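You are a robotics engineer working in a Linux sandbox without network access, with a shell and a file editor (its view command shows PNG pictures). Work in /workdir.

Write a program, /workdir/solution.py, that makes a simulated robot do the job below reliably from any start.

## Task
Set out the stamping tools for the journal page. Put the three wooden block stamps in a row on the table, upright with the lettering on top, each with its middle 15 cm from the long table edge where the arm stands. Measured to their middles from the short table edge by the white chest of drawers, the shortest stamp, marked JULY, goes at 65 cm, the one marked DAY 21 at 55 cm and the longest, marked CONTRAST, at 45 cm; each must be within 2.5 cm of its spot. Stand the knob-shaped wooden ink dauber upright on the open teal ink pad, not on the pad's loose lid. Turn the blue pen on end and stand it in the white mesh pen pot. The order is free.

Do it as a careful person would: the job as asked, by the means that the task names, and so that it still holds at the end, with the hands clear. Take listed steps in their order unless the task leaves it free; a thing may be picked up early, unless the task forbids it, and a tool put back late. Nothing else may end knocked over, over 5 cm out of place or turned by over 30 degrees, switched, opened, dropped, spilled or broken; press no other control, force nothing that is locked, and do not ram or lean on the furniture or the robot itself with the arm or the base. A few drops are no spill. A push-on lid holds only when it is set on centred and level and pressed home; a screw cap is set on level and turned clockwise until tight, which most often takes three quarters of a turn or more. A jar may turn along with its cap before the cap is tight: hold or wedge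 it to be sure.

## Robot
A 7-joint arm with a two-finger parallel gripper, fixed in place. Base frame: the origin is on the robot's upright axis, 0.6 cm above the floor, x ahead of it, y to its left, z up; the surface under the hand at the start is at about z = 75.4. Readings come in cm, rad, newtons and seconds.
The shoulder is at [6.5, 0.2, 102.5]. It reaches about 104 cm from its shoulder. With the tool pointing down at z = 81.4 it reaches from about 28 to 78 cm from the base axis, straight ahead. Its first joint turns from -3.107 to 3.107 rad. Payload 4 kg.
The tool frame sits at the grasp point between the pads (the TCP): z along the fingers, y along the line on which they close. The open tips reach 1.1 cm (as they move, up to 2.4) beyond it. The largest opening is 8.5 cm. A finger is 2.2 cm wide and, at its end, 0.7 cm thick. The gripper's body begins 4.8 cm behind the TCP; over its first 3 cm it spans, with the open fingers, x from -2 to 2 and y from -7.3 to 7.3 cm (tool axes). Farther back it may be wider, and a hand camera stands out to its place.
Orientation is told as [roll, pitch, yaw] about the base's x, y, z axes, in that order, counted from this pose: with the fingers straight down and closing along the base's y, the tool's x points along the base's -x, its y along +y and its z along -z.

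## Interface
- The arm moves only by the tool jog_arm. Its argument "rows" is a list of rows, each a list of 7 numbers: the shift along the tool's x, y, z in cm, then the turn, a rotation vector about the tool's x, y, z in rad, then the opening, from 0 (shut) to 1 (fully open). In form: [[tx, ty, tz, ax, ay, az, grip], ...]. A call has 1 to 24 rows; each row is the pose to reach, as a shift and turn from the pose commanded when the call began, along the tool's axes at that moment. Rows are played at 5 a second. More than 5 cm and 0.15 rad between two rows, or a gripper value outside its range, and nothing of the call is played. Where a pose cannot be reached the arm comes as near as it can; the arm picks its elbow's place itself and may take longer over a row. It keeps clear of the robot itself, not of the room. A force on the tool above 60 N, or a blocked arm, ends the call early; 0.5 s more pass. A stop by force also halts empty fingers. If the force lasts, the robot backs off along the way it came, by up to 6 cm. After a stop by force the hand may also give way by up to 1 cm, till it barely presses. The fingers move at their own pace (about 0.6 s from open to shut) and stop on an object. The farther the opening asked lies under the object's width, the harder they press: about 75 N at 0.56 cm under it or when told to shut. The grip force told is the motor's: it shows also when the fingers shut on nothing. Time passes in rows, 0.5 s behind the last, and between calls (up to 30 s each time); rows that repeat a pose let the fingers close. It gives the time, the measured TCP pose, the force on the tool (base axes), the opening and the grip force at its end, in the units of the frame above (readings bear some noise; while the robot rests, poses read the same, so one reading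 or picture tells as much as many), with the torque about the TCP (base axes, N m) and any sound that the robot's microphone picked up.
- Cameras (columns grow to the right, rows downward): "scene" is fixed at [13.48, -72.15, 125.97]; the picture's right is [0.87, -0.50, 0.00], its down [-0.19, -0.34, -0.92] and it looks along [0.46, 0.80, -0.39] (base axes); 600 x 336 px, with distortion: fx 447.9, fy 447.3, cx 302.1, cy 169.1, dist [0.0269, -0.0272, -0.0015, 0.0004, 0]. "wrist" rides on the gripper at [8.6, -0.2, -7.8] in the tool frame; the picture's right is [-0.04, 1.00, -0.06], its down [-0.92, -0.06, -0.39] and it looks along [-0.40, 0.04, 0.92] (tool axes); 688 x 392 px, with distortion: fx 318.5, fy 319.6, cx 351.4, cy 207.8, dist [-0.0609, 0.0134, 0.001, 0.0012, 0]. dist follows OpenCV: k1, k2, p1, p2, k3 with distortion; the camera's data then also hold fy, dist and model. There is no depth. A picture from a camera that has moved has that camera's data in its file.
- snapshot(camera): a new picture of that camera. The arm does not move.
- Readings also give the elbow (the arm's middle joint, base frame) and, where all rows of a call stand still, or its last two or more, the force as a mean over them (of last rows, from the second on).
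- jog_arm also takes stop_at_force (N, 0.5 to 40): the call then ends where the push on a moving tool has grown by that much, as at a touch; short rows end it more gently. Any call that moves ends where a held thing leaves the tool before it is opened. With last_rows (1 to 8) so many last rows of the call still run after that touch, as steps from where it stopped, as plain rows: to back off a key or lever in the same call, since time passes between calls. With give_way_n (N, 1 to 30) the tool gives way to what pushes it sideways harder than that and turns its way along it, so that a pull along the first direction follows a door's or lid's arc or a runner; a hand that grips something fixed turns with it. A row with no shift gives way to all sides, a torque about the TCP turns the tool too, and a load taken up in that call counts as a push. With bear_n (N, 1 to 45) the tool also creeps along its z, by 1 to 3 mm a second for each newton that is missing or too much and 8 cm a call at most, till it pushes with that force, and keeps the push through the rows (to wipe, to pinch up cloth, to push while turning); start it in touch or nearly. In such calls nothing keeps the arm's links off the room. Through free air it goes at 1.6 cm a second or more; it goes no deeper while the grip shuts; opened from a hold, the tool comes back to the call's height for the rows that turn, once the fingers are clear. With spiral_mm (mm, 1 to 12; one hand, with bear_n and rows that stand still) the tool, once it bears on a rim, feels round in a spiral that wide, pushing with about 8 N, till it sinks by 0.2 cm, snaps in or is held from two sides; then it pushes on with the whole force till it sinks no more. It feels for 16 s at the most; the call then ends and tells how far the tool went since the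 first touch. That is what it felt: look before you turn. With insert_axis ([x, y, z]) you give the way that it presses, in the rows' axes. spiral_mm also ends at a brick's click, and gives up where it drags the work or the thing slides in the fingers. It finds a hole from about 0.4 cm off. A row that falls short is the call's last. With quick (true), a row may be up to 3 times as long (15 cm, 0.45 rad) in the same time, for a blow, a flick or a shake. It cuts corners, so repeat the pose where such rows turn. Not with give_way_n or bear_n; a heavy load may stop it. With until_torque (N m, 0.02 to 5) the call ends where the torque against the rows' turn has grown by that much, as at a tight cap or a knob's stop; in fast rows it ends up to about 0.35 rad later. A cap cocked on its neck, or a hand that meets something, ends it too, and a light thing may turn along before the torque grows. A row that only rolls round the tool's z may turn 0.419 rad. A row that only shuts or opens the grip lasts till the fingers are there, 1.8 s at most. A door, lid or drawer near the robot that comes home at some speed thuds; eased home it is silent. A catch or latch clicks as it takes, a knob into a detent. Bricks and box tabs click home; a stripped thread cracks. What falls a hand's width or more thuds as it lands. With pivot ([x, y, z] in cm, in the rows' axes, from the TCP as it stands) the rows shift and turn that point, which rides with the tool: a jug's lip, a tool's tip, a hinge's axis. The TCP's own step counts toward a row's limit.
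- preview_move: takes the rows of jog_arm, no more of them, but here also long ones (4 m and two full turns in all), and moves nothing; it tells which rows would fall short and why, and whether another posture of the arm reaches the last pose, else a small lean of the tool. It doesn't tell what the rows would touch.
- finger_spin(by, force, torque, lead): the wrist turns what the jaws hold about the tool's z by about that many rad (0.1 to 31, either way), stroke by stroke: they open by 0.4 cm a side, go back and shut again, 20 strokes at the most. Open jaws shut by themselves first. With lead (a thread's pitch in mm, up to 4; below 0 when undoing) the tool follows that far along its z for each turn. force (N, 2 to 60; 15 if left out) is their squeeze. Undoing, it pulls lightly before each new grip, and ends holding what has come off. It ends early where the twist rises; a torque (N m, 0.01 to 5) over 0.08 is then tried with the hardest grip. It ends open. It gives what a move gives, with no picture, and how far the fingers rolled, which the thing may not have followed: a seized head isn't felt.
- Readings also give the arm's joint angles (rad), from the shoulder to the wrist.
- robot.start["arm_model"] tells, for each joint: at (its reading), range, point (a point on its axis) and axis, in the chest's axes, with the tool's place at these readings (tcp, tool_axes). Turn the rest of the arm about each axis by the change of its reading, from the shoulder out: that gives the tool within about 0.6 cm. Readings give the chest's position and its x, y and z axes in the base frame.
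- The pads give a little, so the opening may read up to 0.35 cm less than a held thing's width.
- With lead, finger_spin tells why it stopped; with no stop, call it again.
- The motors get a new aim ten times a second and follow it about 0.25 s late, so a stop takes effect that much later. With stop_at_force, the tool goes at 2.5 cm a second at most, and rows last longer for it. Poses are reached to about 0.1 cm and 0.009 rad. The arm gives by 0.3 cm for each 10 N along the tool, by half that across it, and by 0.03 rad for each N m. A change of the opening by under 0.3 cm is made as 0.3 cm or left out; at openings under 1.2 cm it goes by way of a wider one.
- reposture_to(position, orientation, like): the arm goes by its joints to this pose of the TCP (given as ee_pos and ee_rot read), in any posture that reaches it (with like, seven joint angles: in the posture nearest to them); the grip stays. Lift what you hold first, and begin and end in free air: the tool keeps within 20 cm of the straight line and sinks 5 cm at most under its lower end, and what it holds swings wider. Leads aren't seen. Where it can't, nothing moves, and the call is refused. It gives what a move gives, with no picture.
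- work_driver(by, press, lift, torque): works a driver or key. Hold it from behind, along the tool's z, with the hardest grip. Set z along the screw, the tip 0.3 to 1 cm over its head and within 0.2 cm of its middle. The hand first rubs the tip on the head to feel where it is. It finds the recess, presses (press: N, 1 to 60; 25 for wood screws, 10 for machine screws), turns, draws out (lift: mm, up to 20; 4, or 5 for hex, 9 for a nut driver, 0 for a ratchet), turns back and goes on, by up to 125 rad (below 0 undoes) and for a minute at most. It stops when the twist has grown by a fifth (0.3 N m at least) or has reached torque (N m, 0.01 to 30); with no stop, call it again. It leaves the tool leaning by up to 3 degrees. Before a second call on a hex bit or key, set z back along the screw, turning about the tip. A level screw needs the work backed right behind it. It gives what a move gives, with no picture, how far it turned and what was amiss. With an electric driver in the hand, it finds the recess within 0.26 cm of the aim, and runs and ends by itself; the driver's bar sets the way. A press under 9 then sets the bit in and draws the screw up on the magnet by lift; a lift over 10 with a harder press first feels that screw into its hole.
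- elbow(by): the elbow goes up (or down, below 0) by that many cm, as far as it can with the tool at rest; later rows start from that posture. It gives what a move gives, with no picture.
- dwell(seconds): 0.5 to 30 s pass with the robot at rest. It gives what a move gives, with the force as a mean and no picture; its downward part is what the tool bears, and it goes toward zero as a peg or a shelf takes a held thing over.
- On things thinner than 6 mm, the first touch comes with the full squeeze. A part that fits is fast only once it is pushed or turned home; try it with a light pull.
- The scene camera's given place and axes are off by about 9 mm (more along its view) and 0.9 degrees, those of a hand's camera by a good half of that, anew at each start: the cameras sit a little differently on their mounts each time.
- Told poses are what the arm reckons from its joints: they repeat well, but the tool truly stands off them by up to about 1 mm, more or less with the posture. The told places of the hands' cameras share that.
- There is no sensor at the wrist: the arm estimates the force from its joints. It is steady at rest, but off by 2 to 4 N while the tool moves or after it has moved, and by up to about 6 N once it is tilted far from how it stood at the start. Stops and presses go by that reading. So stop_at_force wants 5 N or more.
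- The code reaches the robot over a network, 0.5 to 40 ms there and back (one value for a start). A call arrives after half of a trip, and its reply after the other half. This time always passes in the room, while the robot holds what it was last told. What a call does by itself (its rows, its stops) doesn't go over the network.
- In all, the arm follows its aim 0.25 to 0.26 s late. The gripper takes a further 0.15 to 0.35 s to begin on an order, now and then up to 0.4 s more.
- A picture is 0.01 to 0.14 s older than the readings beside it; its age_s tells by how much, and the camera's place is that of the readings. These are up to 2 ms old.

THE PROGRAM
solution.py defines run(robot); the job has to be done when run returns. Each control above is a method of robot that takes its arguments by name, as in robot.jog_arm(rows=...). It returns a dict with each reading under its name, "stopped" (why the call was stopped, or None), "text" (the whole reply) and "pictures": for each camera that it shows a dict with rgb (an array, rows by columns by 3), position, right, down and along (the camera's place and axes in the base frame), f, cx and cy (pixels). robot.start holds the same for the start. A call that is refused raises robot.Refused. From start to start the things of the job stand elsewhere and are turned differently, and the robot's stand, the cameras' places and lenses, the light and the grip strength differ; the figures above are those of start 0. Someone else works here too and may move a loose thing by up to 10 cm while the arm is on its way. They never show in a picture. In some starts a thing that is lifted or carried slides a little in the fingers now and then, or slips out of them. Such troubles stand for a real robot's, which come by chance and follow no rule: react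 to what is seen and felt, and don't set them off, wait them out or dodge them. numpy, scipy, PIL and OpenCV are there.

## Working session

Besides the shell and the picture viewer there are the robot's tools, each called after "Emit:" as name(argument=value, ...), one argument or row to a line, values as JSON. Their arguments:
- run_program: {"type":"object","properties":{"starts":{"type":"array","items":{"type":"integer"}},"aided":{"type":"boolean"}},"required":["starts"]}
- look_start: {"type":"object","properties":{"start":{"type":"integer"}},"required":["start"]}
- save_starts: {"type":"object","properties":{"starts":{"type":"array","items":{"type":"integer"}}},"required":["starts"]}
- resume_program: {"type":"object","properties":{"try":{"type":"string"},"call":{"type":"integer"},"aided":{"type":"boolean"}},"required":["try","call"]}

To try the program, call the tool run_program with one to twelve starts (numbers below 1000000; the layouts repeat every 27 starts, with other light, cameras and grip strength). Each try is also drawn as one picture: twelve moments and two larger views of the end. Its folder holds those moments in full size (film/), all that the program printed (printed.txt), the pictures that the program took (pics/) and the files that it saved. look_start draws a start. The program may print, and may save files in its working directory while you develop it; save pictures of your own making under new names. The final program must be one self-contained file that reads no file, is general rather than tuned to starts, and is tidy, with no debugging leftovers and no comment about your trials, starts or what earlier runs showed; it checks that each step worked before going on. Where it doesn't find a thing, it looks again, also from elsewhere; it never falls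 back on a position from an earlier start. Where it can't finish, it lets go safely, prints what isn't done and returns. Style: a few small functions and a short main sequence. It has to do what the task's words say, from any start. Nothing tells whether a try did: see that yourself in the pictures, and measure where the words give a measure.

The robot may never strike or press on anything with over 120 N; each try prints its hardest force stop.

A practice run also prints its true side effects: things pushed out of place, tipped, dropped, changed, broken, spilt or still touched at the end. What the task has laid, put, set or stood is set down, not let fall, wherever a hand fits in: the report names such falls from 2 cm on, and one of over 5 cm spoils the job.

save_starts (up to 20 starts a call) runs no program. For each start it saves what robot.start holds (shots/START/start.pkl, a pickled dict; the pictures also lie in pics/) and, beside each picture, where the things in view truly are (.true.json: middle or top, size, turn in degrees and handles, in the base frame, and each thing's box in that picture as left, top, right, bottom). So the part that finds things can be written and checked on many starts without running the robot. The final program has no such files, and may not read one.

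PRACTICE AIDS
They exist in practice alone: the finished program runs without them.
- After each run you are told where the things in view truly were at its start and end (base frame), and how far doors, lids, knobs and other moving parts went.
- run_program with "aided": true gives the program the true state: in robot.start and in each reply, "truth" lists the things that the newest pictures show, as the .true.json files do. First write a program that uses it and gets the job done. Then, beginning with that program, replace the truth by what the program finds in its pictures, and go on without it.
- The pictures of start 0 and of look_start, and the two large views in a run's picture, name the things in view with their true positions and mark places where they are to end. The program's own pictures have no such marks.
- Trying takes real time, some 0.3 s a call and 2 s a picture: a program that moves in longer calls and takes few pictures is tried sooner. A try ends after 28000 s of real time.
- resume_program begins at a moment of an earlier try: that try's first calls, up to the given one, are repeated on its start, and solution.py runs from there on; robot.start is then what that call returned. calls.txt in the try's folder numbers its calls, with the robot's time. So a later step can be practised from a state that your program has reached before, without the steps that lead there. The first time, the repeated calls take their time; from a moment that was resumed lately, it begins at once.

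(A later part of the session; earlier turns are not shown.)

Emit:
run_program(
  starts=[24,25],
  aided=true,
)

```text
start 24: the program ran to its end; ended at 1465 s after 1024 calls; force stops 0; side effects: none; picture: runs/010_start24/film.png
truly, at the start (base frame, cm): rubber stamp middle [67.8, -23.1, 78.1], turned -42.0 degrees; craft table front strip top [33.5, 36.3, 76.8], turned -92.0 degrees; rubber stamp middle [70.2, -0.1, 78.1], turned -87.0 degrees; rubber stamp middle [70.3, -9.7, 78.1], turned -99.0 degrees; ink dauber middle [67.6, 8.8, 80.4], turned 60.0 degrees; teal ink pad middle [82.5, 8.7, 77.8], turned 173.0 degrees; fineliner pen middle [55.9, -1.5, 77.3], turned 91.0 degrees; pen pot middle [38.7, -35.1, 81.7], turned -173.0 degrees
truly, at the end (base frame, cm): rubber stamp middle [35.0, 16.4, 78.1], turned 88.0 degrees; craft table front strip top [33.5, 36.3, 76.8], turned -92.0 degrees; rubber stamp middle [34.6, 6.1, 78.1], turned 87.0 degrees; rubber stamp middle [34.3, -3.9, 78.1], turned -92.0 degrees; ink dauber middle [82.4, 8.7, 81.9], turned 58.0 degrees; teal ink pad middle [82.6, 8.7, 77.8], turned 173.0 degrees; fineliner pen middle [38.7, -35.1, 83.5], turned -8.0 degrees; pen pot middle [38.7, -35.1, 81.7], turned -173.0 degrees; pen cap middle [38.7, -35.1, 88.8], turned -8.0 degrees; sheet music scrap middle [54.4, -33.6, 76.8], its own corners [[48.6, -28.6, 76.8], [48.1, -38.1, 76.8], [60.2, -38.4, 76.8], [60.5, -29.0, 76.8]], 100% lying open; chipboard tag middle [56.0, -21.5, 76.9], turned -81.0 degrees; chipboard tag middle [51.8, -10.2, 76.9], turned -42.0 degrees; blotted tag middle [55.8, -42.4, 76.9], turned -94.0 degrees; fineliner pen middle [55.5, 2.2, 77.3], turned 86.0 degrees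; pen cap middle [60.8, 1.9, 77.3], turned 86.0 degrees; heat tool switch middle [83.3, -35.2, 81.8], turned to -12.0 degrees (shut -12.0, open 12.0)
truly, parts that move: heat tool switch turns from -12 (shut) to 12 (open) degrees: -12 at the start, -12 to -12 on the way, -12 at the end; journal cover turns from 180 (shut) to 0 (open) degrees: 0.1 at the start, 0.1 to 0.1 on the way, 0.1 at the end; white paint lid turns from 0 (shut) to 150 (open) degrees: -0 at the start, -0 to -0 on the way, -0 at the end; orange paint lid turns from 0 (shut) to 150 (open) degrees: -0 at the start, -0 to -0 on the way, -0 at the end; blue paint lid turns from 0 (shut) to 150 (open) degrees: 125 at the start, 125 to 125 on the way, 125 at the end; mint paint lid turns from 0 (shut) to 150 (open) degrees: -0 at the start, -0 to -0 on the way, -0 at the end; teal paint lid turns from 0 (shut) to 150 (open) degrees: -0 at the start, -0 to -0 on the way, -0 at the end; yellow paint lid turns from 0 (shut) to 150 (open) degrees: -0 at the start, -0 to -0 on the way, -0 at the end
Not done: pen, as the pen is not to be found

start 25: the program ran to its end; ended at 1564 s after 1083 calls; force stops 0; side effects: none; picture: runs/010_start25/film.png
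truly, at the start (base frame, cm): rubber stamp middle [72.3, -22.4, 78.2], turned -37.0 degrees; craft table front strip top [32.5, 33.4, 77.0], turned -87.0 degrees; rubber stamp middle [72.5, 0.7, 78.2], turned -82.0 degrees; rubber stamp middle [73.5, -8.8, 78.2], turned -94.0 degrees; ink dauber middle [65.9, 16.0, 80.6], turned 120.0 degrees; teal ink pad middle [83.9, 10.7, 78.0], turned 179.0 degrees; fineliner pen middle [58.4, -2.0, 77.4], turned 96.0 degrees; pen pot middle [34.8, -28.8, 81.9], turned 83.0 degrees; fineliner pen middle [57.7, 1.6, 77.4], turned 91.0 degrees; pen cap middle [63.0, 1.8, 77.4], turned 91.0 degrees; white paint lid middle [53.2, 33.7, 79.0], turned to -0.0 degrees (shut 0.0, open 150.0); pen cap middle [63.7, -1.3, 77.4], turned 96.0 degrees; orange paint lid middle [52.9, 36.7, 79.0], turned to -0.0 degrees (shut 0.0, open 150.0); blue paint lid middle [54.9, 39.8, 79.8], turned to 125.0 degrees (shut 0.0, open 150.0)
truly, at the end (base frame, cm): rubber stamp middle [36.1, 13.4, 78.2], turned 94.0 degrees; craft table front strip top [32.5, 33.4, 77.0], turned -87.0 degrees; rubber stamp middle [36.8, 3.4, 78.2], turned 93.0 degrees; rubber stamp middle [37.4, -6.5, 78.2], turned -88.0 degrees; ink dauber middle [83.8, 10.7, 82.0], turned 159.0 degrees; teal ink pad middle [83.9, 10.7, 78.0], turned 179.0 degrees; fineliner pen middle [34.8, -28.6, 83.7], turned -7.0 degrees; pen pot middle [34.8, -28.8, 81.9], turned 83.0 degrees; pen cap middle [34.8, -28.7, 89.0], turned -7.0 degrees; chipboard tag middle [56.5, -23.6, 77.1], turned -117.0 degrees; sheet music scrap middle [60.0, -34.1, 77.0], its own corners [[53.7, -29.7, 77.0], [54.2, -39.2, 77.0], [66.2, -38.4, 77.0], [65.7, -29.0, 77.0]], 100% lying open; chipboard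 tag middle [60.4, -13.6, 77.1], turned -57.0 degrees; blotted tag middle [67.7, -43.9, 77.1], turned -79.0 degrees; fineliner pen middle [57.7, 1.6, 77.4], turned 91.0 degrees; pen cap middle [63.0, 1.8, 77.4], turned 91.0 degrees
truly, parts that move: white paint lid turns from 0 (shut) to 150 (open) degrees: -0 at the start, -0 to -0 on the way, -0 at the end; orange paint lid turns from 0 (shut) to 150 (open) degrees: -0 at the start, -0 to -0 on the way, -0 at the end; blue paint lid turns from 0 (shut) to 150 (open) degrees: 125 at the start, 125 to 125 on the way, 125 at the end; journal cover turns from 180 (shut) to 0 (open) degrees: 0.1 at the start, 0.1 to 0.1 on the way, 0.1 at the end; mint paint lid turns from 0 (shut) to 150 (open) degrees: -0 at the start, -0 to -0 on the way, -0 at the end; teal paint lid turns from 0 (shut) to 150 (open) degrees: -0 at the start, -0 to -0 on the way, -0 at the end; yellow paint lid turns from 0 (shut) to 150 (open) degrees: -0 at the start, -0 to -0 on the way, -0 at the end; heat tool switch turns from -12 (shut) to 12 (open) degrees: -12 at the start, -12 to -12 on the way, -12 at the end
JULY: the JULY has moved; looking again
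Not done: pen, as the pen is not to be found
```

```bash
cd /workdir && ls && wc -l src/*.py && cat src/10_head.py src/20_arm.py src/30_view.py
```

```text
dev
pics
runs
shots
solution.py
src
start0
   60 src/10_head.py
  206 src/20_arm.py
  142 src/30_view.py
  304 src/40_find.py
  147 src/50_table.py
  146 src/60_move.py
   51 src/70_main.py
 1056 total
"""Set out the stamping tools: stamps in a row, dauber on the ink pad, blue pen in the pot.

The hand's camera surveys the table from many places, which gives depth by parallax. Each thing is
then looked at closely, moved with guarded motions and looked at again, until it is seen in place.

Lengths are in cm and angles in rad. x and y are the base frame's; z counts from the table top.
"""
from collections import namedtuple
from contextlib import suppress
from functools import lru_cache
from itertools import combinations, product

import cv2
import numpy as np
from scipy import ndimage
from scipy.optimize import least_squares
from scipy.spatial import cKDTree
from scipy.spatial.transform import Rotation

UP, FLAT, QUARTER = np.array([0.0, 0.0, 1.0]), np.array([1.0, 1.0, 0.0]), np.pi / 2

# The job.
JOBS = ("JULY", "DAY 21", "CONTRAST", "dauber", "pen")
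HOMES = {"dauber": "pad", "pen": "pot"}
FROM_LONG_EDGE, FROM_SHORT_EDGE = 15.0, {"JULY": 65.0, "DAY 21": 55.0, "CONTRAST": 45.0}
TOLERANCE = 1.3
ROUNDS, MOVES_PER_ROUND = 5, 5

# The robot.
ROUGH_TABLE_Z = 75.4
SHOULDER = np.array([6.0, 0.0, 102.5])
UPPER_ARM, FOREARM, HAND = 42.1, 31.4, 31.0
FINGERS_DOWN = np.diag([-1.0, 1.0, -1.0])
FULL_OPENING, TOUCH_FORCE = 8.5, 7.0
GIVE = 0.03  # cm for each newton along the tool.
SURVEY_ARCS = ((30, -1.1, 0.8), (48, 0.75, -1.25), (65, -1.2, 0.65), (80, 0.55, -0.55))  # Radius, from, to.
LOOK_OFFSETS = ((-4, -5, 0), (3.5, -7, 0), (4.5, 5, 0), (-3, 7, 0), (0, 0, 0))

# The things.
EDGE_ROUNDING = 0.35  # The table's flat top ends so much short of its edge.
TALL = 10.3  # No thing of the job stands higher to begin with.
STAMP_SIZES = {"JULY": (4.0, 2.4, 2.4), "DAY 21": (5.0, 2.4, 2.4), "CONTRAST": (5.8, 2.2, 2.4)}
FRAME_SHARE = np.array([0.87, 0.745])  # The frame round a stamp's lettering, against its top face.
DAUBER_PROFILE = np.array([(0, 1.55), (1.3, 1.6), (1.55, 0.7), (2.3, 0.48), (3.4, 0.72), (4.6, 1.08),
                           (5.3, 1.15), (6.1, 0.95), (6.55, 0.45)])  # Height and radius.
DAUBER_HEIGHT, DAUBER_FOOT, KNOB_HEIGHT, KNOB_WIDTH = 6.6, 3.2, 5.3, 2.35
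DAUBER_DROOP = 0.09  # Its slope when it lies.
PEN_LENGTH, PEN_WIDTH, CAP_LENGTH = 13.3, 0.95, 3.5
POT_SIZE, POT_FLOOR = np.array([7.9, 7.9, 9.7]), 0.45
PAD_SIZE = np.array([5.9, 5.9, 1.65])  # The felt alone.

# heading: the way that the hand's camera side faces; lean: of the fingers, from down to the heading.
Pose = namedtuple("Pose", "tcp heading lean roll", defaults=[0.0])
# size: along the yaw, across it and in height, as the thing lies; top: the way its own top points.
Thing = namedtuple("Thing", "name centre yaw size top")
Plan = namedtuple("Plan", "pick place width opening placed")


class Setback(Exception):
    """A step did not work; the text says why."""


# ---------------------------------------------------------------- geometry

def wrap(angle):
    return (angle + np.pi) % (2 * np.pi) - np.pi


def level(angle):
    """The level unit vector, or vectors, at this angle."""
    return np.array([np.cos(angle), np.sin(angle), 0 * angle]).T


def spin(angle):
    return Rotation.from_euler("z", angle).as_matrix()


def bearing(point):
    return np.arctan2(point[1] - SHOULDER[1], point[0] - SHOULDER[0])


def apart(a, b):
    """The distance between points as seen from above."""
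    return np.linalg.norm((np.asarray(a) - b)[..., :2], axis=-1)


def grid(*axes):
    return np.stack(np.meshgrid(*axes, indexing="ij"), axis=-1).reshape(-1, len(axes))


def sheet(centre, reach, cell):
    """A level square of points round the centre, as rows (x) by columns (y) by 3."""
    ticks = np.arange(-reach, reach + cell / 2, cell)
    return (grid(ticks, ticks, [0.0]) + centre).reshape(len(ticks), len(ticks), 3)


def box_points(box, spacing=0.6):
    return grid(*(np.linspace(a, b, 2 + int(abs(b - a) / spacing)) for a, b in box))


def body(thing):
    return box_points(np.outer(thing.size, [-0.5, 0.5])) @ spin(thing.yaw).T + thing.centre


def upright(thing):
    return thing.top[2] > 0.7


def depth(thing, way):
    """How far the thing reaches from its centre along this way."""
    return abs(way @ spin(thing.yaw)) @ thing.size / 2


def within(thing, points, margin):
    """Which points lie over the thing, or no more than the margin beside it."""
    return (abs((points - thing.centre) @ spin(thing.yaw)) < thing.size / 2 + margin)[:, :2].all(1)


def tool_axes(pose):
    return Rotation.from_euler("ZXY", [pose.heading, pose.roll, -pose.lean]).as_matrix() * [1, -1, -1]


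def raised(pose, by):
    return pose._replace(tcp=pose.tcp + by * UP)


def arc(start, goal, stride):
    """Poses a stride apart, from the start to the goal, on an arc round the shoulder."""
    def polar(pose):
        turn = bearing(pose.tcp)
        return np.array([apart(pose.tcp, SHOULDER), turn, pose.tcp[2], turn + wrap(pose.heading - turn), *pose[2:]])
    a, b = polar(start), polar(goal)
    way, turning = np.linalg.norm((b - a)[:3] * [1, max(a[0], b[0]), 1]), np.linalg.norm((b - a)[3:])
    return [Pose(SHOULDER * FLAT + radius * level(turn) + z * UP, *angles)
            for radius, turn, z, *angles in np.linspace(a, b, 2 + int(max(way / stride, turning / 0.1)))]


def tip_reach(opening):
    """How far the fingertips stand out beyond the TCP."""
    return 2.4 - 1.3 * (max(opening, 0) / FULL_OPENING) ** 2.5


def finger_boxes(opening):
    """Boxes, in tool axes, round the pads, knuckles and linkage of both fingers."""
    half, tip = opening / 2, tip_reach(opening)
    return [box for s in (-1, 1) for box in (
        ((-1.1, 1.1), (s * half, s * (half + 0.7)), (tip - 2.0, tip)),
        ((-1.1, 1.1), (s * half, s * (half + 1.4)), (tip - 3.8, tip - 2.0)),
        ((-1.6, 1.6), (s * half, s * (half + 2.6)), (tip - 6.0, tip - 3.8)),
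        ((-2.0, 2.0), (s * 1.0, s * (6.2 + half / 4)), (-7.8, tip - 6.0)))]


@lru_cache(maxsize=None)
def hand_points(opening):
    """Points, in tool axes, that fill the fingers and, with room to spare, the wrist and the camera."""
    bulk = [((-5.5, 5.5), (-5.5, 5.5), (-34, -9.5)), ((2, 12), (-3, 3), (-12, -5.4))]
    return np.vstack([box_points(box, 0.9) for box in finger_boxes(opening)] + [box_points(box, 2) for box in bulk])


# ---------------------------------------------------------------- the arm

class Arm:
    """Moves the hand and takes its pictures."""

    def __init__(self, robot):
        self.robot, self.state = robot, robot.start
        self.table_z, self.mount, self.asked = ROUGH_TABLE_Z, np.zeros(6), FULL_OPENING
        camera = robot.start["pictures"]["wrist"]
        self.camera = (np.array(camera["position"]) - self.state["ee_pos"]) @ self.axes
        self.view_lean = np.arccos(camera["along"] @ self.axes[:, 2]) - 0.1

    @property
    def tcp(self):
        return np.array(self.state["ee_pos"]) - self.table_z * UP

    @property
    def axes(self):
        return Rotation.from_euler("xyz", self.state["ee_rot"]).as_matrix() @ FINGERS_DOWN

    @property
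    def pose(self):
        x, y, z = self.axes.T
        return Pose(self.tcp, np.arctan2(y[0], -y[1]), np.arctan2(x[2], -z[2]), -np.arcsin(y[2]))

    @property
    def holding(self):
        return self.state["finger_force"] > 5 and self.state["opening"] > self.asked + 0.3

    @property
    def twisted(self):
        joints = self.state["joint angles"]
        return max(abs(joints[2]) / 1.0, abs(joints[4]) / 1.7, abs(joints[6]) / 2.0) > 1

    def strain(self, pose):
        """How awkward the pose is for the arm with its elbow up and forward; infinite out of reach."""
        fingers = level(pose.heading) * np.sin(pose.lean) - UP * np.cos(pose.lean)
        wrist = pose.tcp + self.table_z * UP - HAND * fingers
        span, turn = np.linalg.norm(wrist - SHOULDER), bearing(wrist)
        if not 26 < span < 72.3 or abs(wrap(pose.heading - turn)) > 2.3 or abs(turn) > 1.5:
            return np.inf
        rise = (np.arcsin((wrist - SHOULDER)[2] / span)
                + np.arccos((UPPER_ARM ** 2 + span ** 2 - FOREARM ** 2) / (2 * UPPER_ARM * span)))
        elbow = SHOULDER + UPPER_ARM * (np.cos(rise) * level(turn) + np.sin(rise) * UP)
        if rise > 1.5 or (wrist - elbow) @ fingers / FOREARM < np.cos(1.9):
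            return np.inf
        return 0.5 * ((span - 51) / 20) ** 6 + 0.3 * turn ** 2 + 0.15 * wrap(pose.heading - turn) ** 2

    def reaches(self, pose):
        return np.isfinite(self.strain(pose))

    def follow(self, poses, stride=4.0, **guard):
        """Move through the poses; False if the move was stopped or fell short."""
        steps = [step for a, b in zip([self.pose, *poses], poses) for step in arc(a, b, stride)[1:]]
        for first in range(0, len(steps), 24):
            part, tcp, axes = steps[first:first + 24], self.tcp, self.axes
            rows = [[*((step.tcp - tcp) @ axes), *Rotation.from_matrix(axes.T @ tool_axes(step)).as_rotvec(),
                     self.asked / FULL_OPENING] for step in part]
            self.state = self.robot.jog_arm(rows=np.array(rows).tolist(), **guard)
            twist = Rotation.from_matrix(self.axes.T @ tool_axes(part[-1])).magnitude()
            if self.state["stopped"] or np.linalg.norm(self.tcp - part[-1].tcp) > 0.9 or twist > 0.04:
                return False
        return True

    def sink(self, pose, stride):
        """Sink towards the pose; True if a touch, felt twice at one height, or a lost load ended it."""
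        held = self.holding
        for _ in range(5):
            before = self.tcp[2]
            if self.follow([pose], stride, stop_at_force=TOUCH_FORCE):
                return False
            if before - self.tcp[2] < 0.2 or held != self.holding:
                break
        return bool(self.state["stopped"])

    def jaws(self, opening):
        self.asked = float(np.clip(opening, 0, FULL_OPENING))
        self.state = self.robot.jog_arm(rows=[[0, 0, 0, 0, 0, 0, self.asked / FULL_OPENING]] * 3)

    def rest(self, seconds):
        self.state = self.robot.dwell(seconds=seconds)

    def untwist(self):
        """Bring the arm, high over the table, into its plain posture with the camera outward."""
        self.follow([raised(self.pose, max(0.0, 27 - self.tcp[2]))])
        for turn, radius in product((np.clip(bearing(self.tcp), -0.6, 0.6), 0.0, 0.3), (48, 42, 54)):
            pose = Pose(SHOULDER * FLAT + radius * level(turn) + (self.table_z + 28) * UP, turn, 0.2)
            angles = Rotation.from_matrix(tool_axes(pose) @ FINGERS_DOWN).as_euler("xyz")
            with suppress(self.robot.Refused):
                self.state = self.robot.reposture_to(position=pose.tcp.tolist(), orientation=angles.tolist(),
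                                                     like=[float(turn), 0.3, 0, 1.5, 0, 1.1, 0])
                return

    def viewpoint(self, spot, height, heading):
        """A pose that shows the spot from this camera height, as straight from above as can be."""
        for lean in sorted(np.arange(-0.25, 0.9, 0.04), key=lambda lean: abs(lean - self.view_lean)):
            eye = Pose(spot * FLAT + height * (UP + np.tan(self.view_lean - lean) * level(heading)), heading, lean)
            pose = eye._replace(tcp=eye.tcp - tool_axes(eye) @ self.camera)
            if self.reaches(pose):
                return pose
        return None

    def view(self):
        self.rest(0.5)
        picture = self.robot.snapshot(camera="wrist")["pictures"]["wrist"]
        fingers = [grid(*box) @ self.axes.T + self.tcp for box in finger_boxes(self.state["opening"])]
        return View(picture, self.table_z, self.mount, fingers)


# ---------------------------------------------------------------- pictures and depth

class View:
    """An undistorted picture of the hand's camera, with the maps that the searches use."""

    def __init__(self, picture, table_z, mount, fingers):
        self.told_eye = np.array(picture["position"], float)
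        self.told_axes = np.array([picture[key] for key in ("right", "down", "along")], float).T
        self.lens = np.array([[picture["f"], 0, picture["cx"]],
                              [0, picture.get("fy", picture["f"]), picture["cy"]], [0, 0, 1]])
        self.locate(table_z, mount)
        dist, raw = np.array(picture.get("dist", np.zeros(5)), float), np.float32(picture["rgb"])
        rgb = cv2.undistort(raw, self.lens, dist)
        inside = cv2.undistort(np.ones_like(raw[..., 0]), self.lens, dist) > 0.99
        self.free = cv2.erode(np.uint8(inside), np.ones((9, 9)), borderValue=0)
        for corners in fingers:
            hull = cv2.convexHull(np.int32(self.pixels(corners)))
            cv2.fillConvexPoly(self.free, hull, 0)
            cv2.polylines(self.free, [hull], True, 0, 20 if mount.any() else 50)
        self.tone = np.log(cv2.GaussianBlur(rgb, (0, 0), 0.9) / np.median(rgb) + 0.1)
        self.detail = self.tone - cv2.GaussianBlur(self.tone, (0, 0), 2.8)
        dx, dy = (cv2.Sobel(self.tone, -1, *order) / 8 for order in ((1, 0), (0, 1)))
        xx, yy, xy = (dx * dx).sum(2), (dy * dy).sum(2), (dx * dy).sum(2)
        self.contrast = np.sqrt(xx + yy)
        self.slant = np.dstack([yy - xx, -2 * xy]) / (xx + yy + 0.025 ** 2)[..., None]
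        self.edges = cv2.Canny(np.int16(dx * 1000), np.int16(dy * 1000), 16, 24, L2gradient=True) > 0
        red, green, blue = np.moveaxis(self.tone, 2, 0)
        self.blue = np.float32(blue - red > 0.33) * self.free
        self.red = red + blue - 2 * green - np.median(red + blue - 2 * green)

    def locate(self, table_z, mount):
        self.eye = self.told_eye - table_z * UP + self.told_axes @ mount[:3]
        self.axes = self.told_axes @ Rotation.from_rotvec(mount[3:]).as_matrix()

    def pixels(self, points):
        seen = (points - np.float32(self.eye)) @ np.float32(self.axes @ self.lens.T)
        return seen[..., :2] / np.maximum(seen[..., 2:], 0.1)

    def rays(self, pixels):
        return np.c_[pixels, np.ones(len(pixels))] @ np.linalg.inv(self.lens).T @ self.axes.T

    def points(self, pixels, height):
        rays = self.rays(pixels)
        return self.eye + rays * ((height - self.eye[2]) / rays[:, 2])[:, None]

    def homography(self, height):
        return self.lens @ self.axes.T @ np.c_[np.eye(3)[:, :2], height * UP - self.eye]

    def at(self, layer, points):
        """The named map's channels where the points show; NaN where they don't."""
        pixels = self.pixels(points).reshape(-1, 2)
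        count = len(pixels)
        pixels = np.resize(np.float32(pixels), (count // 1000 + 1, min(count, 1000), 2))
        values = cv2.remap(getattr(self, layer), pixels, None, cv2.INTER_LINEAR)
        values[cv2.remap(self.free, pixels, None, cv2.INTER_NEAREST) == 0] = np.nan
        return values.reshape(pixels.size // 2, -1)[:count].reshape(*points.shape[:-1], -1)


def mean_seen(values, axis=0, least=1):
    """The mean of the values that are not NaN; it fades where fewer than `least` are left."""
    values = np.asarray(values)
    return np.nansum(values, axis) / np.maximum(np.isfinite(values).sum(axis), least)


def nearest_views(views, point, count=4):
    showing = [view for view in views if np.isfinite(view.at("red", point[None])).all()]
    return sorted(showing, key=lambda view: apart(view.eye, point))[:count]


def table_matches(a, b, half=16, search=14, cell=0.18):
    """Pairs of table points, as reckoned from views a and b, that show the same patch."""
    middle = np.mean([view.points(view.lens[None, :2, 2], 0.0)[0] for view in (a, b)], axis=0)
    points, wide = sheet(middle, 36, cell), half + search
    first, second = (view.at("detail", points).sum(2) for view in (a, b))
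    for i, j in product(range(wide, len(points) - wide, 28), repeat=2):
        patch = first[i - half:i + half + 1, j - half:j + half + 1]
        area = second[i - wide:i + wide + 1, j - wide:j + wide + 1]
        if np.isfinite(patch.sum() + area.sum()):
            match = cv2.matchTemplate(area, patch, cv2.TM_CCOEFF_NORMED)
            _, best, _, (x, y) = cv2.minMaxLoc(cv2.resize(match, None, None, 5, 5, cv2.INTER_CUBIC))
            if best > 0.6:
                yield points[i, j], points[i, j] + cell * np.r_[(np.array([y, x]) - 2) / 5 - search, 0]


def fit_mount(views, table_z):
    """The shift and turn of the camera on its bracket that make the views agree on the table."""
    sights = [[(view.told_eye - table_z * UP, view.told_axes, (point - view.eye) @ view.axes)
               for view, point in zip(pair, match)]
              for pair in combinations(views, 2) if apart(pair[0].eye, pair[1].eye) < 42
              for match in table_matches(*pair)]
    if len(sights) < 30:
        raise Setback("the pictures show too little of the table")
    eyes, axes, rays = (np.array([[one[k] for one in two] for two in sights]) for k in range(3))

    def gaps(mount):
        starts = eyes + axes @ mount[:3]
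        ways = np.einsum("nkij,nkj->nki", axes @ Rotation.from_rotvec(mount[3:]).as_matrix(), rays)
        hits = starts[..., :2] - ways[..., :2] * starts[..., 2:] / ways[..., 2:]
        return (hits[:, 0] - hits[:, 1]).ravel()
    rough = least_squares(gaps, np.zeros(6), loss="cauchy", f_scale=0.5).x
    return least_squares(gaps, rough, loss="cauchy", f_scale=0.08).x


def raised_edges(view, others):
    """Points of this view's edges that the other views put above the table."""
    strong = view.contrast > 0.45 * cv2.dilate(view.contrast, np.ones((9, 9)))
    pixels = np.argwhere(view.edges & strong & (view.free > 0))[:30000, ::-1]
    sources = [np.where(other.free[..., None] > 0, other.detail, np.float32(99)) for other in others]

    def agreement(pixels, heights):
        patches = np.float32(pixels[:, None] + grid(*[np.arange(-3, 4, 1.5)] * 2))
        own = cv2.remap(view.detail, patches, None, cv2.INTER_LINEAR)
        power = np.einsum("nij,nij->n", own, own) + 0.007
        scores = np.zeros((len(heights), len(others), len(pixels)), np.float32)
        for (i, height), (k, other) in product(enumerate(heights), enumerate(others)):
            warp = other.homography(height) @ np.linalg.inv(view.homography(height))
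            seen = cv2.remap(sources[k], cv2.perspectiveTransform(patches, warp), None, cv2.INTER_LINEAR)
            scores[i, k] = 2 * np.einsum("nij,nij->n", own, seen) / (power + np.einsum("nij,nij->n", seen, seen))
        return -np.sort(-scores.clip(0), axis=1)

    if len(pixels):
        pixels = pixels[agreement(pixels, (-0.2, 0.0, 0.15, 0.3))[:, :2].mean(1).max(0) < 0.9]
    if not len(pixels):
        return np.zeros((0, 3))
    pixels = pixels[::1 + len(pixels) // 7000]
    above, base = view.eye[2], max(np.linalg.norm(other.eye - view.eye) for other in others)
    heights = above - 1 / np.arange(1 / (above + 0.6), 1 / (above - 15), 1.4 / (base * view.lens[0, 0]))
    scores = agreement(pixels, heights)
    best = (scores[:, :2].mean(1) + 0.15 * scores[:, 2:].sum(1) + 0.08 * (heights < 0.5)[:, None]).argmax(0)
    good = (scores[best, :2, np.arange(len(pixels))].mean(1) > 0.72) & (heights[best] > 0.8)
    return view.points(pixels[good], heights[best[good]])


def raised_points(views):
    """Points above the table on which at least two views agree."""
    parts = [raised_edges(view, sorted(views, key=lambda other: apart(other.eye, view.eye))[1:5])
             for view in views]
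    points = np.vstack([part[cKDTree(np.vstack(parts[:i] + parts[i + 1:])).query(part)[0] < 0.25]
                        for i, part in enumerate(parts)])
    return points[cKDTree(points).query(points, [8])[0][:, 0] < 0.5]
```

```bash
cd /workdir && cat src/40_find.py
```

```text
# ---------------------------------------------------------------- finding things

def table_edge(views, origin, angles, offsets, stretch):
    """The angle of the inward normal and the offset along it of the clearest edge at table height."""
    for _ in range(2):
        scores = []
        for angle in angles:
            line = origin + offsets[:, None, None] * level(angle) + stretch[:, None] * level(angle + QUARTER)
            bands = line + np.array([-0.35, 0.35, 1.05])[:, None, None, None] * level(angle)
            jumps = np.linalg.norm(np.diff([view.at("tone", bands) for view in views], axis=1), axis=-1)
            clear = np.minimum(jumps[:, 0], 0.5) - np.minimum(jumps[:, 1], 0.5)
            scores.append(ndimage.uniform_filter1d(mean_seen(clear, least=2).mean(1), 3))
        i, j = np.unravel_index(np.argmax(scores), np.shape(scores))
        angle, offset = angles[i], offsets[j]
        angles, offsets = angle + np.linspace(-0.012, 0.012, 13), offset + np.linspace(-1, 1, 15)
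    if np.max(scores) < 0.08:
        raise Setback("an edge of the table is not to be seen")
    return angle, offset - EDGE_ROUNDING


def table_corner(views):
    """The corner between the arm's long edge and the drawers' short edge, and the table's yaw."""
    yaw, ahead = table_edge(views, np.zeros(3), np.arange(-0.3, 0.3, 0.01),
                            np.arange(8, 40, 0.3), np.arange(-40, 41, 2.5))
    on_edge = ahead * level(yaw)
    angle, aside = table_edge(views, on_edge, yaw + QUARTER + np.array([-0.008, 0, 0.008]),
                              np.arange(-85, -15, 0.3), np.arange(-55, -2, 2.0))
    return on_edge + aside * level(angle), yaw


def trace(corners, spacing=0.35):
    """Short strokes, as starts and ends, round a closed polygon."""
    points = np.vstack([np.linspace(a, b, 1 + int(np.linalg.norm(b - a) / spacing), endpoint=False)
                        for a, b in zip(corners, np.roll(corners, -1, axis=0))])
    return np.stack([points, np.roll(points, -1, axis=0)])


def ring(radius, height):
    return trace(radius * level(np.arange(24) * np.pi / 12) + height * UP, 0.6)


def rectangle(length, width, height):
    return trace(np.array([(1, 1, 1), (-1, 1, 1), (-1, -1, 1), (1, -1, 1)]) * [length / 2, width / 2, height])


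def outline(thing):
    """The strokes that bound a thing as seen from above, about its centre and at no yaw."""
    length, width, height = thing.size
    if thing.name != "dauber":
        return rectangle(length - 0.1, width - 0.15, height / 2)
    if upright(thing):
        return np.hstack([ring(width / 2, 0.9 - height / 2), ring(KNOB_WIDTH / 2, KNOB_HEIGHT - height / 2)])
    along, radius = DAUBER_PROFILE.T - [[length / 2], [0]]
    side = np.c_[along, radius, -DAUBER_DROOP * along]
    return trace(np.vstack([side, side[::-1] * [1, -1, 1]]), 0.45)


def on_edge(view, strokes):
    """How well each stroke runs along an edge of the picture, from -1 to 1."""
    dx, dy = np.moveaxis(view.pixels(strokes[1]) - view.pixels(strokes[0]), -1, 0)
    slant = view.at("slant", strokes.mean(0))
    return (slant[..., 0] * (dx * dx - dy * dy) + slant[..., 1] * 2 * dx * dy) / (dx * dx + dy * dy + 1e-9)


def support(views, strokes, placings):
    """How well the strokes run along edges at each placing (x, y, z, yaw)."""
    turns = np.float32(spin(-placings[:, 3:]))
    placed = np.float32(strokes[:, None]) @ turns + np.float32(placings[:, None, :3])
    return mean_seen([on_edge(view, placed) for view in views], (0, 2), strokes.shape[1] * len(views) / 3)


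def align(views, thing, reach, yaws=(0.0,)):
    """How well the thing's outline can be made to fit the views, and the thing shifted and turned so."""
    strokes, shifts = outline(thing), np.arange(-reach, reach + 0.1, 0.25)
    placings = np.r_[thing.centre, thing.yaw] + grid(shifts, shifts, [0.0], yaws)
    best = placings[support(views[:3], strokes[:, ::2], placings).argmax()]
    for scale in (1, 1, 0.6, 0.4, 0.2):
        placings = best + scale * grid(*[(0, -1, 1)] * 4) * [0.1, 0.1, 0.2, 0.05]
        scores = support(views, strokes, placings)
        best = placings[scores.argmax()]
    return scores.max(), thing._replace(centre=best[:3], yaw=best[3])


def solidity(thing, cloud):
    """The share of the raised points over a stamp or the dauber that lie on its surface."""
    margin = 0.1 if thing.name == "dauber" else 1.0
    points = cloud[within(thing, cloud, margin) & (cloud[:, 2] > thing.centre[2] - 0.6)] - thing.centre
    if thing.name == "dauber":
        along = points @ thing.top
        section = np.c_[along + DAUBER_HEIGHT / 2, np.linalg.norm(points - np.outer(along, thing.top), axis=1)]
        gaps = cKDTree(trace(np.vstack([DAUBER_PROFILE, DAUBER_PROFILE[::-1] * [1, -1]]), 0.1)[0]).query(section)[0]
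    else:
        gaps = abs((abs(points @ spin(thing.yaw)) - thing.size / 2).max(1))
    return (gaps < 0.3).sum() / (len(points) + 10)


def rubber_side(views, stamp):
    """How plainly the red rubber of a tipped stamp shows beside its grey foam, and where it faces."""
    def redness(points):
        points = points * stamp.size / 2 @ spin(stamp.yaw).T + stamp.centre
        return mean_seen([view.at("red", points)[:, 0] for view in views])

    def stripe(turn):
        across = grid(np.arange(0.5, 1.2, 0.07), np.linspace(-0.75, 0.75, 9), [0.9]) @ spin(turn).T
        profile = redness(across).reshape(-1, 9)
        return np.percentile(profile[4:] - profile[:-4], 30, axis=1).max()
    face = np.percentile(redness(grid(*[np.linspace(-0.6, 0.6, 7)] * 2, [1.0])), 25)
    if face > 0.15:
        return face, UP
    turn = max((QUARTER, -QUARTER) if stamp.size[0] > stamp.size[2] else np.arange(4) * QUARTER, key=stripe)
    return stripe(turn), level(stamp.yaw + turn)


def clumps(points):
    """The middles of groups of points that lie close together at about one height."""
    while len(points):
        middle = points[points[:, 2].argmax()]
        for _ in range(5):
            near = np.linalg.norm((points - middle) / [3.3, 3.3, 1.0], axis=1) < 1
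            middle = points[near].mean(0)
        if near.sum() >= 15:
            yield np.r_[middle[:2], np.median(points[near, 2])]
        points = points[~near]


def lettering(name, cell):
    """A drawing of a stamp's top face, its word in a frame, with y running down the rows."""
    middle = 50 * np.array(STAMP_SIZES[name][:2])
    word = cv2.putText(np.zeros((150, 700), np.uint8), name, (19, 99), cv2.FONT_HERSHEY_COMPLEX, 3, 255, 6)
    x, y, wide, high = cv2.boundingRect(word)
    scale = np.array([1.42, -1.22]) * middle[0] / wide
    shift = middle - scale * [x + wide / 2, y + high / 2]
    ink = cv2.warpAffine(word, np.c_[np.diag(scale), shift], np.int32(2 * middle))
    cv2.rectangle(ink, np.int32(middle * (1 - FRAME_SHARE)), np.int32(middle * (1 + FRAME_SHARE)), 255, 6)
    ink = cv2.GaussianBlur(np.float32(ink), (0, 0), 12)[19:-19, 19:-19]
    return -cv2.resize(ink, None, None, 0.01 / cell, 0.01 / cell)


def read_stamp(views, middle, reach=4.8, cell=0.08):
    """The upright stamp whose lettering shows best round this point, and how well it does."""
    photo = np.float32(mean_seen([view.at("tone", sheet(middle, reach, cell)).mean(2).T for view in views]))
    drawings, hub, guesses = {name: lettering(name, cell) for name in STAMP_SIZES}, reach / cell, []
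    for degrees in range(0, 360, 4):
        turned = cv2.warpAffine(photo, cv2.getRotationMatrix2D((hub, hub), degrees, 1), photo.shape)
        for name, drawing in drawings.items():
            _, score, _, corner = cv2.minMaxLoc(cv2.matchTemplate(turned[26:-26], drawing, cv2.TM_CCOEFF_NORMED))
            size, yaw = np.array(STAMP_SIZES[name]), np.radians(degrees)
            shift = cell * (corner + (np.array(drawing.shape[::-1]) - 1) / 2 - [hub, hub - 26])
            guesses.append((score, Thing(name, middle + spin(yaw) @ np.r_[shift, -size[2] / 2], yaw, size, UP)))
    return max(guesses, key=lambda guess: guess[0])


def tipped_stamps(views, middle, name):
    """The stamp, on its back, side or end with its highest face at this point, and its outline's fit."""
    for size, highest_floor in ((np.array(STAMP_SIZES[name]), 3.2), (np.array(STAMP_SIZES[name][::-1]), 0.7)):
        if -0.5 < middle[2] - size[2] < highest_floor:
            stamp = Thing(name, middle - size[2] / 2 * UP, 0.0, size, UP)
            fit, fitted = align(views, stamp, 1.5, np.arange(16) * np.pi / 16)
            stamp = fitted._replace(centre=fitted.centre * FLAT + stamp.centre * UP)
            plainly, rubber = rubber_side(views, stamp)
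            if plainly > 0.11:
                yield fit, stamp._replace(top=-rubber)


def daubers(views, middle):
    """The dauber as it might stand or lie at this point, and its outline's fit."""
    if 4.5 < middle[2] < 10:
        size = np.array([DAUBER_FOOT, DAUBER_FOOT, DAUBER_HEIGHT])
        for floor in (0.15, max(0.9, middle[2] - 6.1)):
            yield align(views, Thing("dauber", middle * FLAT + (floor + size[2] / 2) * UP, 0.0, size, UP), 1.25)
    if middle[2] < 6:
        size, centre = np.array([DAUBER_HEIGHT, DAUBER_FOOT, 2.7]), middle * FLAT + max(1.55, middle[2] - 1) * UP
        fit, dauber = align(views, Thing("dauber", centre, 0.0, size, level(0.0)), 3.0, np.arange(28) * np.pi / 14)
        yield fit, dauber._replace(top=level(dauber.yaw) - DAUBER_DROOP * UP)


def wood_coloured(views, dauber):
    axis = dauber.centre + np.outer(np.linspace(-2.5, 2.5, 9), dauber.top)
    red, _, blue = mean_seen([view.at("tone", axis) for view in views], (0, 1))
    return red - blue > 0.3


def wooden_guesses(views, cloud, middle, wanted):
    """The wooden things that a clump might be, each with a confidence; over 1 is convincing."""
    if 1.9 < middle[2] < 5.6:
        fit, stamp = read_stamp(views, middle)
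        if fit > 0.64 and solidity(stamp, cloud) > 0.5:
            yield 2 + fit, stamp
            return
    for name in set(wanted) & set(STAMP_SIZES):
        for fit, stamp in tipped_stamps(views, middle, name):
            yield fit * solidity(stamp, cloud) / 0.47, stamp
    for fit, dauber in daubers(views, middle) if "dauber" in wanted else ():
        if wood_coloured(views, dauber):
            solid = solidity(dauber, cloud)
            yield fit * (solid ** 0.5 / 0.23 if upright(dauber) else solid / 0.32), dauber


def find_wooden(views, cloud, wanted):
    """The stamps and the dauber that show in the views."""
    guesses, found = [], []
    for middle in clumps(cloud):
        near = nearest_views(views, middle)
        if len(near) > 1 and apart(near[0].eye, middle) < 0.55 * near[0].eye[2]:
            guesses += wooden_guesses(near, cloud, middle, wanted)
    for confidence, thing in sorted(guesses, key=lambda guess: -guess[0]):
        if confidence > 1 and all(thing.name != other.name and apart(thing.centre, other.centre) > 2 for other in found):
            found.append(thing)
    return found


def blue_shapes(view, height):
    """The middle, yaw, length and width of each blue shape in the view, taken to lie at this height."""
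    mask = cv2.morphologyEx(np.uint8(view.blue), cv2.MORPH_CLOSE, np.ones((5, 5)))
    for contour in cv2.findContours(mask, cv2.RETR_EXTERNAL, cv2.CHAIN_APPROX_NONE)[0]:
        middle, sides, degrees = cv2.minAreaRect(np.float32(view.points(contour[:, 0], height)[:, :2]))
        yield np.r_[middle, height], np.radians(degrees) + QUARTER * (sides[1] > sides[0]), max(sides), min(sides)


def find_pad(views):
    """The open ink pad, a plain teal square; its lid bears a label."""
    guesses = [(0.5, None)]
    for view in views:
        for middle, yaw, length, width in blue_shapes(view, PAD_SIZE[2]):
            if 5 < width and length < 9.5 and mean_seen(view.at("blue", sheet(middle, 2.4, 0.4)), None) > 0.5:
                pad = Thing("pad", middle - PAD_SIZE[2] / 2 * UP, yaw, PAD_SIZE, UP)
                guesses.append(align(nearest_views(views, middle) or [view], pad, 1.0))
    return max(guesses, key=lambda guess: guess[0])[1]


def find_pot(cloud):
    """The pen pot, by the ring of points along its rim."""
    points, rim = cloud[abs(cloud[:, 2] - POT_SIZE[2]) < 0.6] * FLAT, ring(POT_SIZE[0] / 2, 0.0)[0]
    if len(points) < 30:
        return None
    centres = (points[::1 + len(points) // 100, None] + rim).reshape(-1, 3)
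    covered = np.exp(-(cKDTree(points).query(centres[:, None] + rim)[0] / 0.3) ** 2).mean(1)
    if covered.max() < 0.45:
        return None
    return Thing("pot", centres[covered.argmax()] + POT_SIZE[2] / 2 * UP, 0.0, POT_SIZE, UP)


def pen_sightings(views):
    """Both ends of each slim blue thing of the pen's length, as told by two views at a time."""
    shapes = [(view.eye, middle + np.outer([-0.5, 0.5], length * level(yaw)))
              for view in views for middle, yaw, length, width in blue_shapes(view, 0.0)
              if length > 10 and 0.04 < width / length < 0.16]
    for (eye_a, a), (eye_b, b) in combinations(shapes, 2):
        b = b if (a[1] - a[0]) @ (b[1] - b[0]) > 0 else b[::-1]
        slope_a, slope_b = (eye_a - a) / eye_a[2], (eye_b - b) / eye_b[2]
        heights = (((b - a) * (slope_a - slope_b)).sum(1) / ((slope_a - slope_b) ** 2).sum(1))[:, None]
        a, b = a + heights * slope_a, b + heights * slope_b
        if apart(a, b).max() < 0.4 and abs(np.linalg.norm(a[1] - a[0]) - PEN_LENGTH) < 0.9 and heights.min() > -1:
            yield (a + b) / 2


def find_lying_pen(views):
    """The blue pen, with its cap as its top: the cap is thicker and ends at a dark seam."""
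    def capness(way):
        strip = grid(np.arange(3.6, 6, 0.2), np.arange(-0.9, 0.9, 0.05)) @ [way, np.cross(UP, way)] + centre
        seam = np.outer(PEN_LENGTH / 2 - CAP_LENGTH + np.arange(-0.3, 0.3, 0.04), way) + centre + 0.4 * UP
        shade = mean_seen([view.at("detail", seam)[:, 2] for view in views])
        return mean_seen([view.at("blue", strip) for view in views], None) + np.median(shade) - shade.min()
    ends = np.array(list(pen_sightings(views)))
    if not len(ends):
        return None
    alike = apart(ends.mean(1)[:, None], ends.mean(1)) < 1
    ends = ends[alike[alike.sum(1).argmax()]]
    ends = np.median([pair if apart(pair[0], ends[0, 0]) < 4 else pair[::-1] for pair in ends], axis=0)
    ends[:, 2] = np.where(ends[:, 2] < 1.1, PEN_WIDTH / 2, ends[:, 2] - 0.15)
    centre, way = ends.mean(0), (ends[1] - ends[0]) / np.linalg.norm(ends[1] - ends[0])
    top = max(way, -way, key=capness)
    return Thing("pen", centre, np.arctan2(top[1], top[0]), np.array([PEN_LENGTH, PEN_WIDTH, PEN_WIDTH]), top)


def find_potted_pen(views, pot):
    """The blue pen, if the views agree on something blue both down in the pot and over its rim."""
    for height in (7.5, 10.2):
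        points = sheet(pot.centre * FLAT + height * UP, POT_SIZE[0] / 2 + 0.5, 0.15)
        if mean_seen([view.at("blue", points) for view in nearest_views(views, pot.centre, 5)], least=3).max() < 0.75:
            return None
    size = np.array([PEN_WIDTH, PEN_WIDTH, PEN_LENGTH])
    return Thing("pen", pot.centre * FLAT + (POT_FLOOR + PEN_LENGTH / 2) * UP, 0.0, size, UP)


def find_things(views, cloud, wanted):
    """The wanted things that show in the views, by name."""
    pot = find_pot(cloud)
    found = [pot, find_pad(views), (pot and find_potted_pen(views, pot)) or find_lying_pen(views)]
    if set(wanted) - {"pot", "pad", "pen"}:
        found += find_wooden(views, cloud, wanted)
    return {thing.name: thing for thing in found if thing and thing.name in wanted}


def still_there(view, thing):
    """Whether one more view, from close by, shows the thing where it was."""
    if thing.name == "pen":
        from_cap_end = np.array([-0.7, 1.0, 1.5])
        blue = view.at("blue", thing.centre + np.outer(PEN_LENGTH / 2 + from_cap_end, thing.top))[:, 0]
        return not (abs(blue - (from_cap_end < 0)) > 0.5).any()
    fit = align([view], thing, 0.25)[0]
    return (fit > 0.28 and wood_coloured([view], thing)) if thing.name == "dauber" else fit > 0.45
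```

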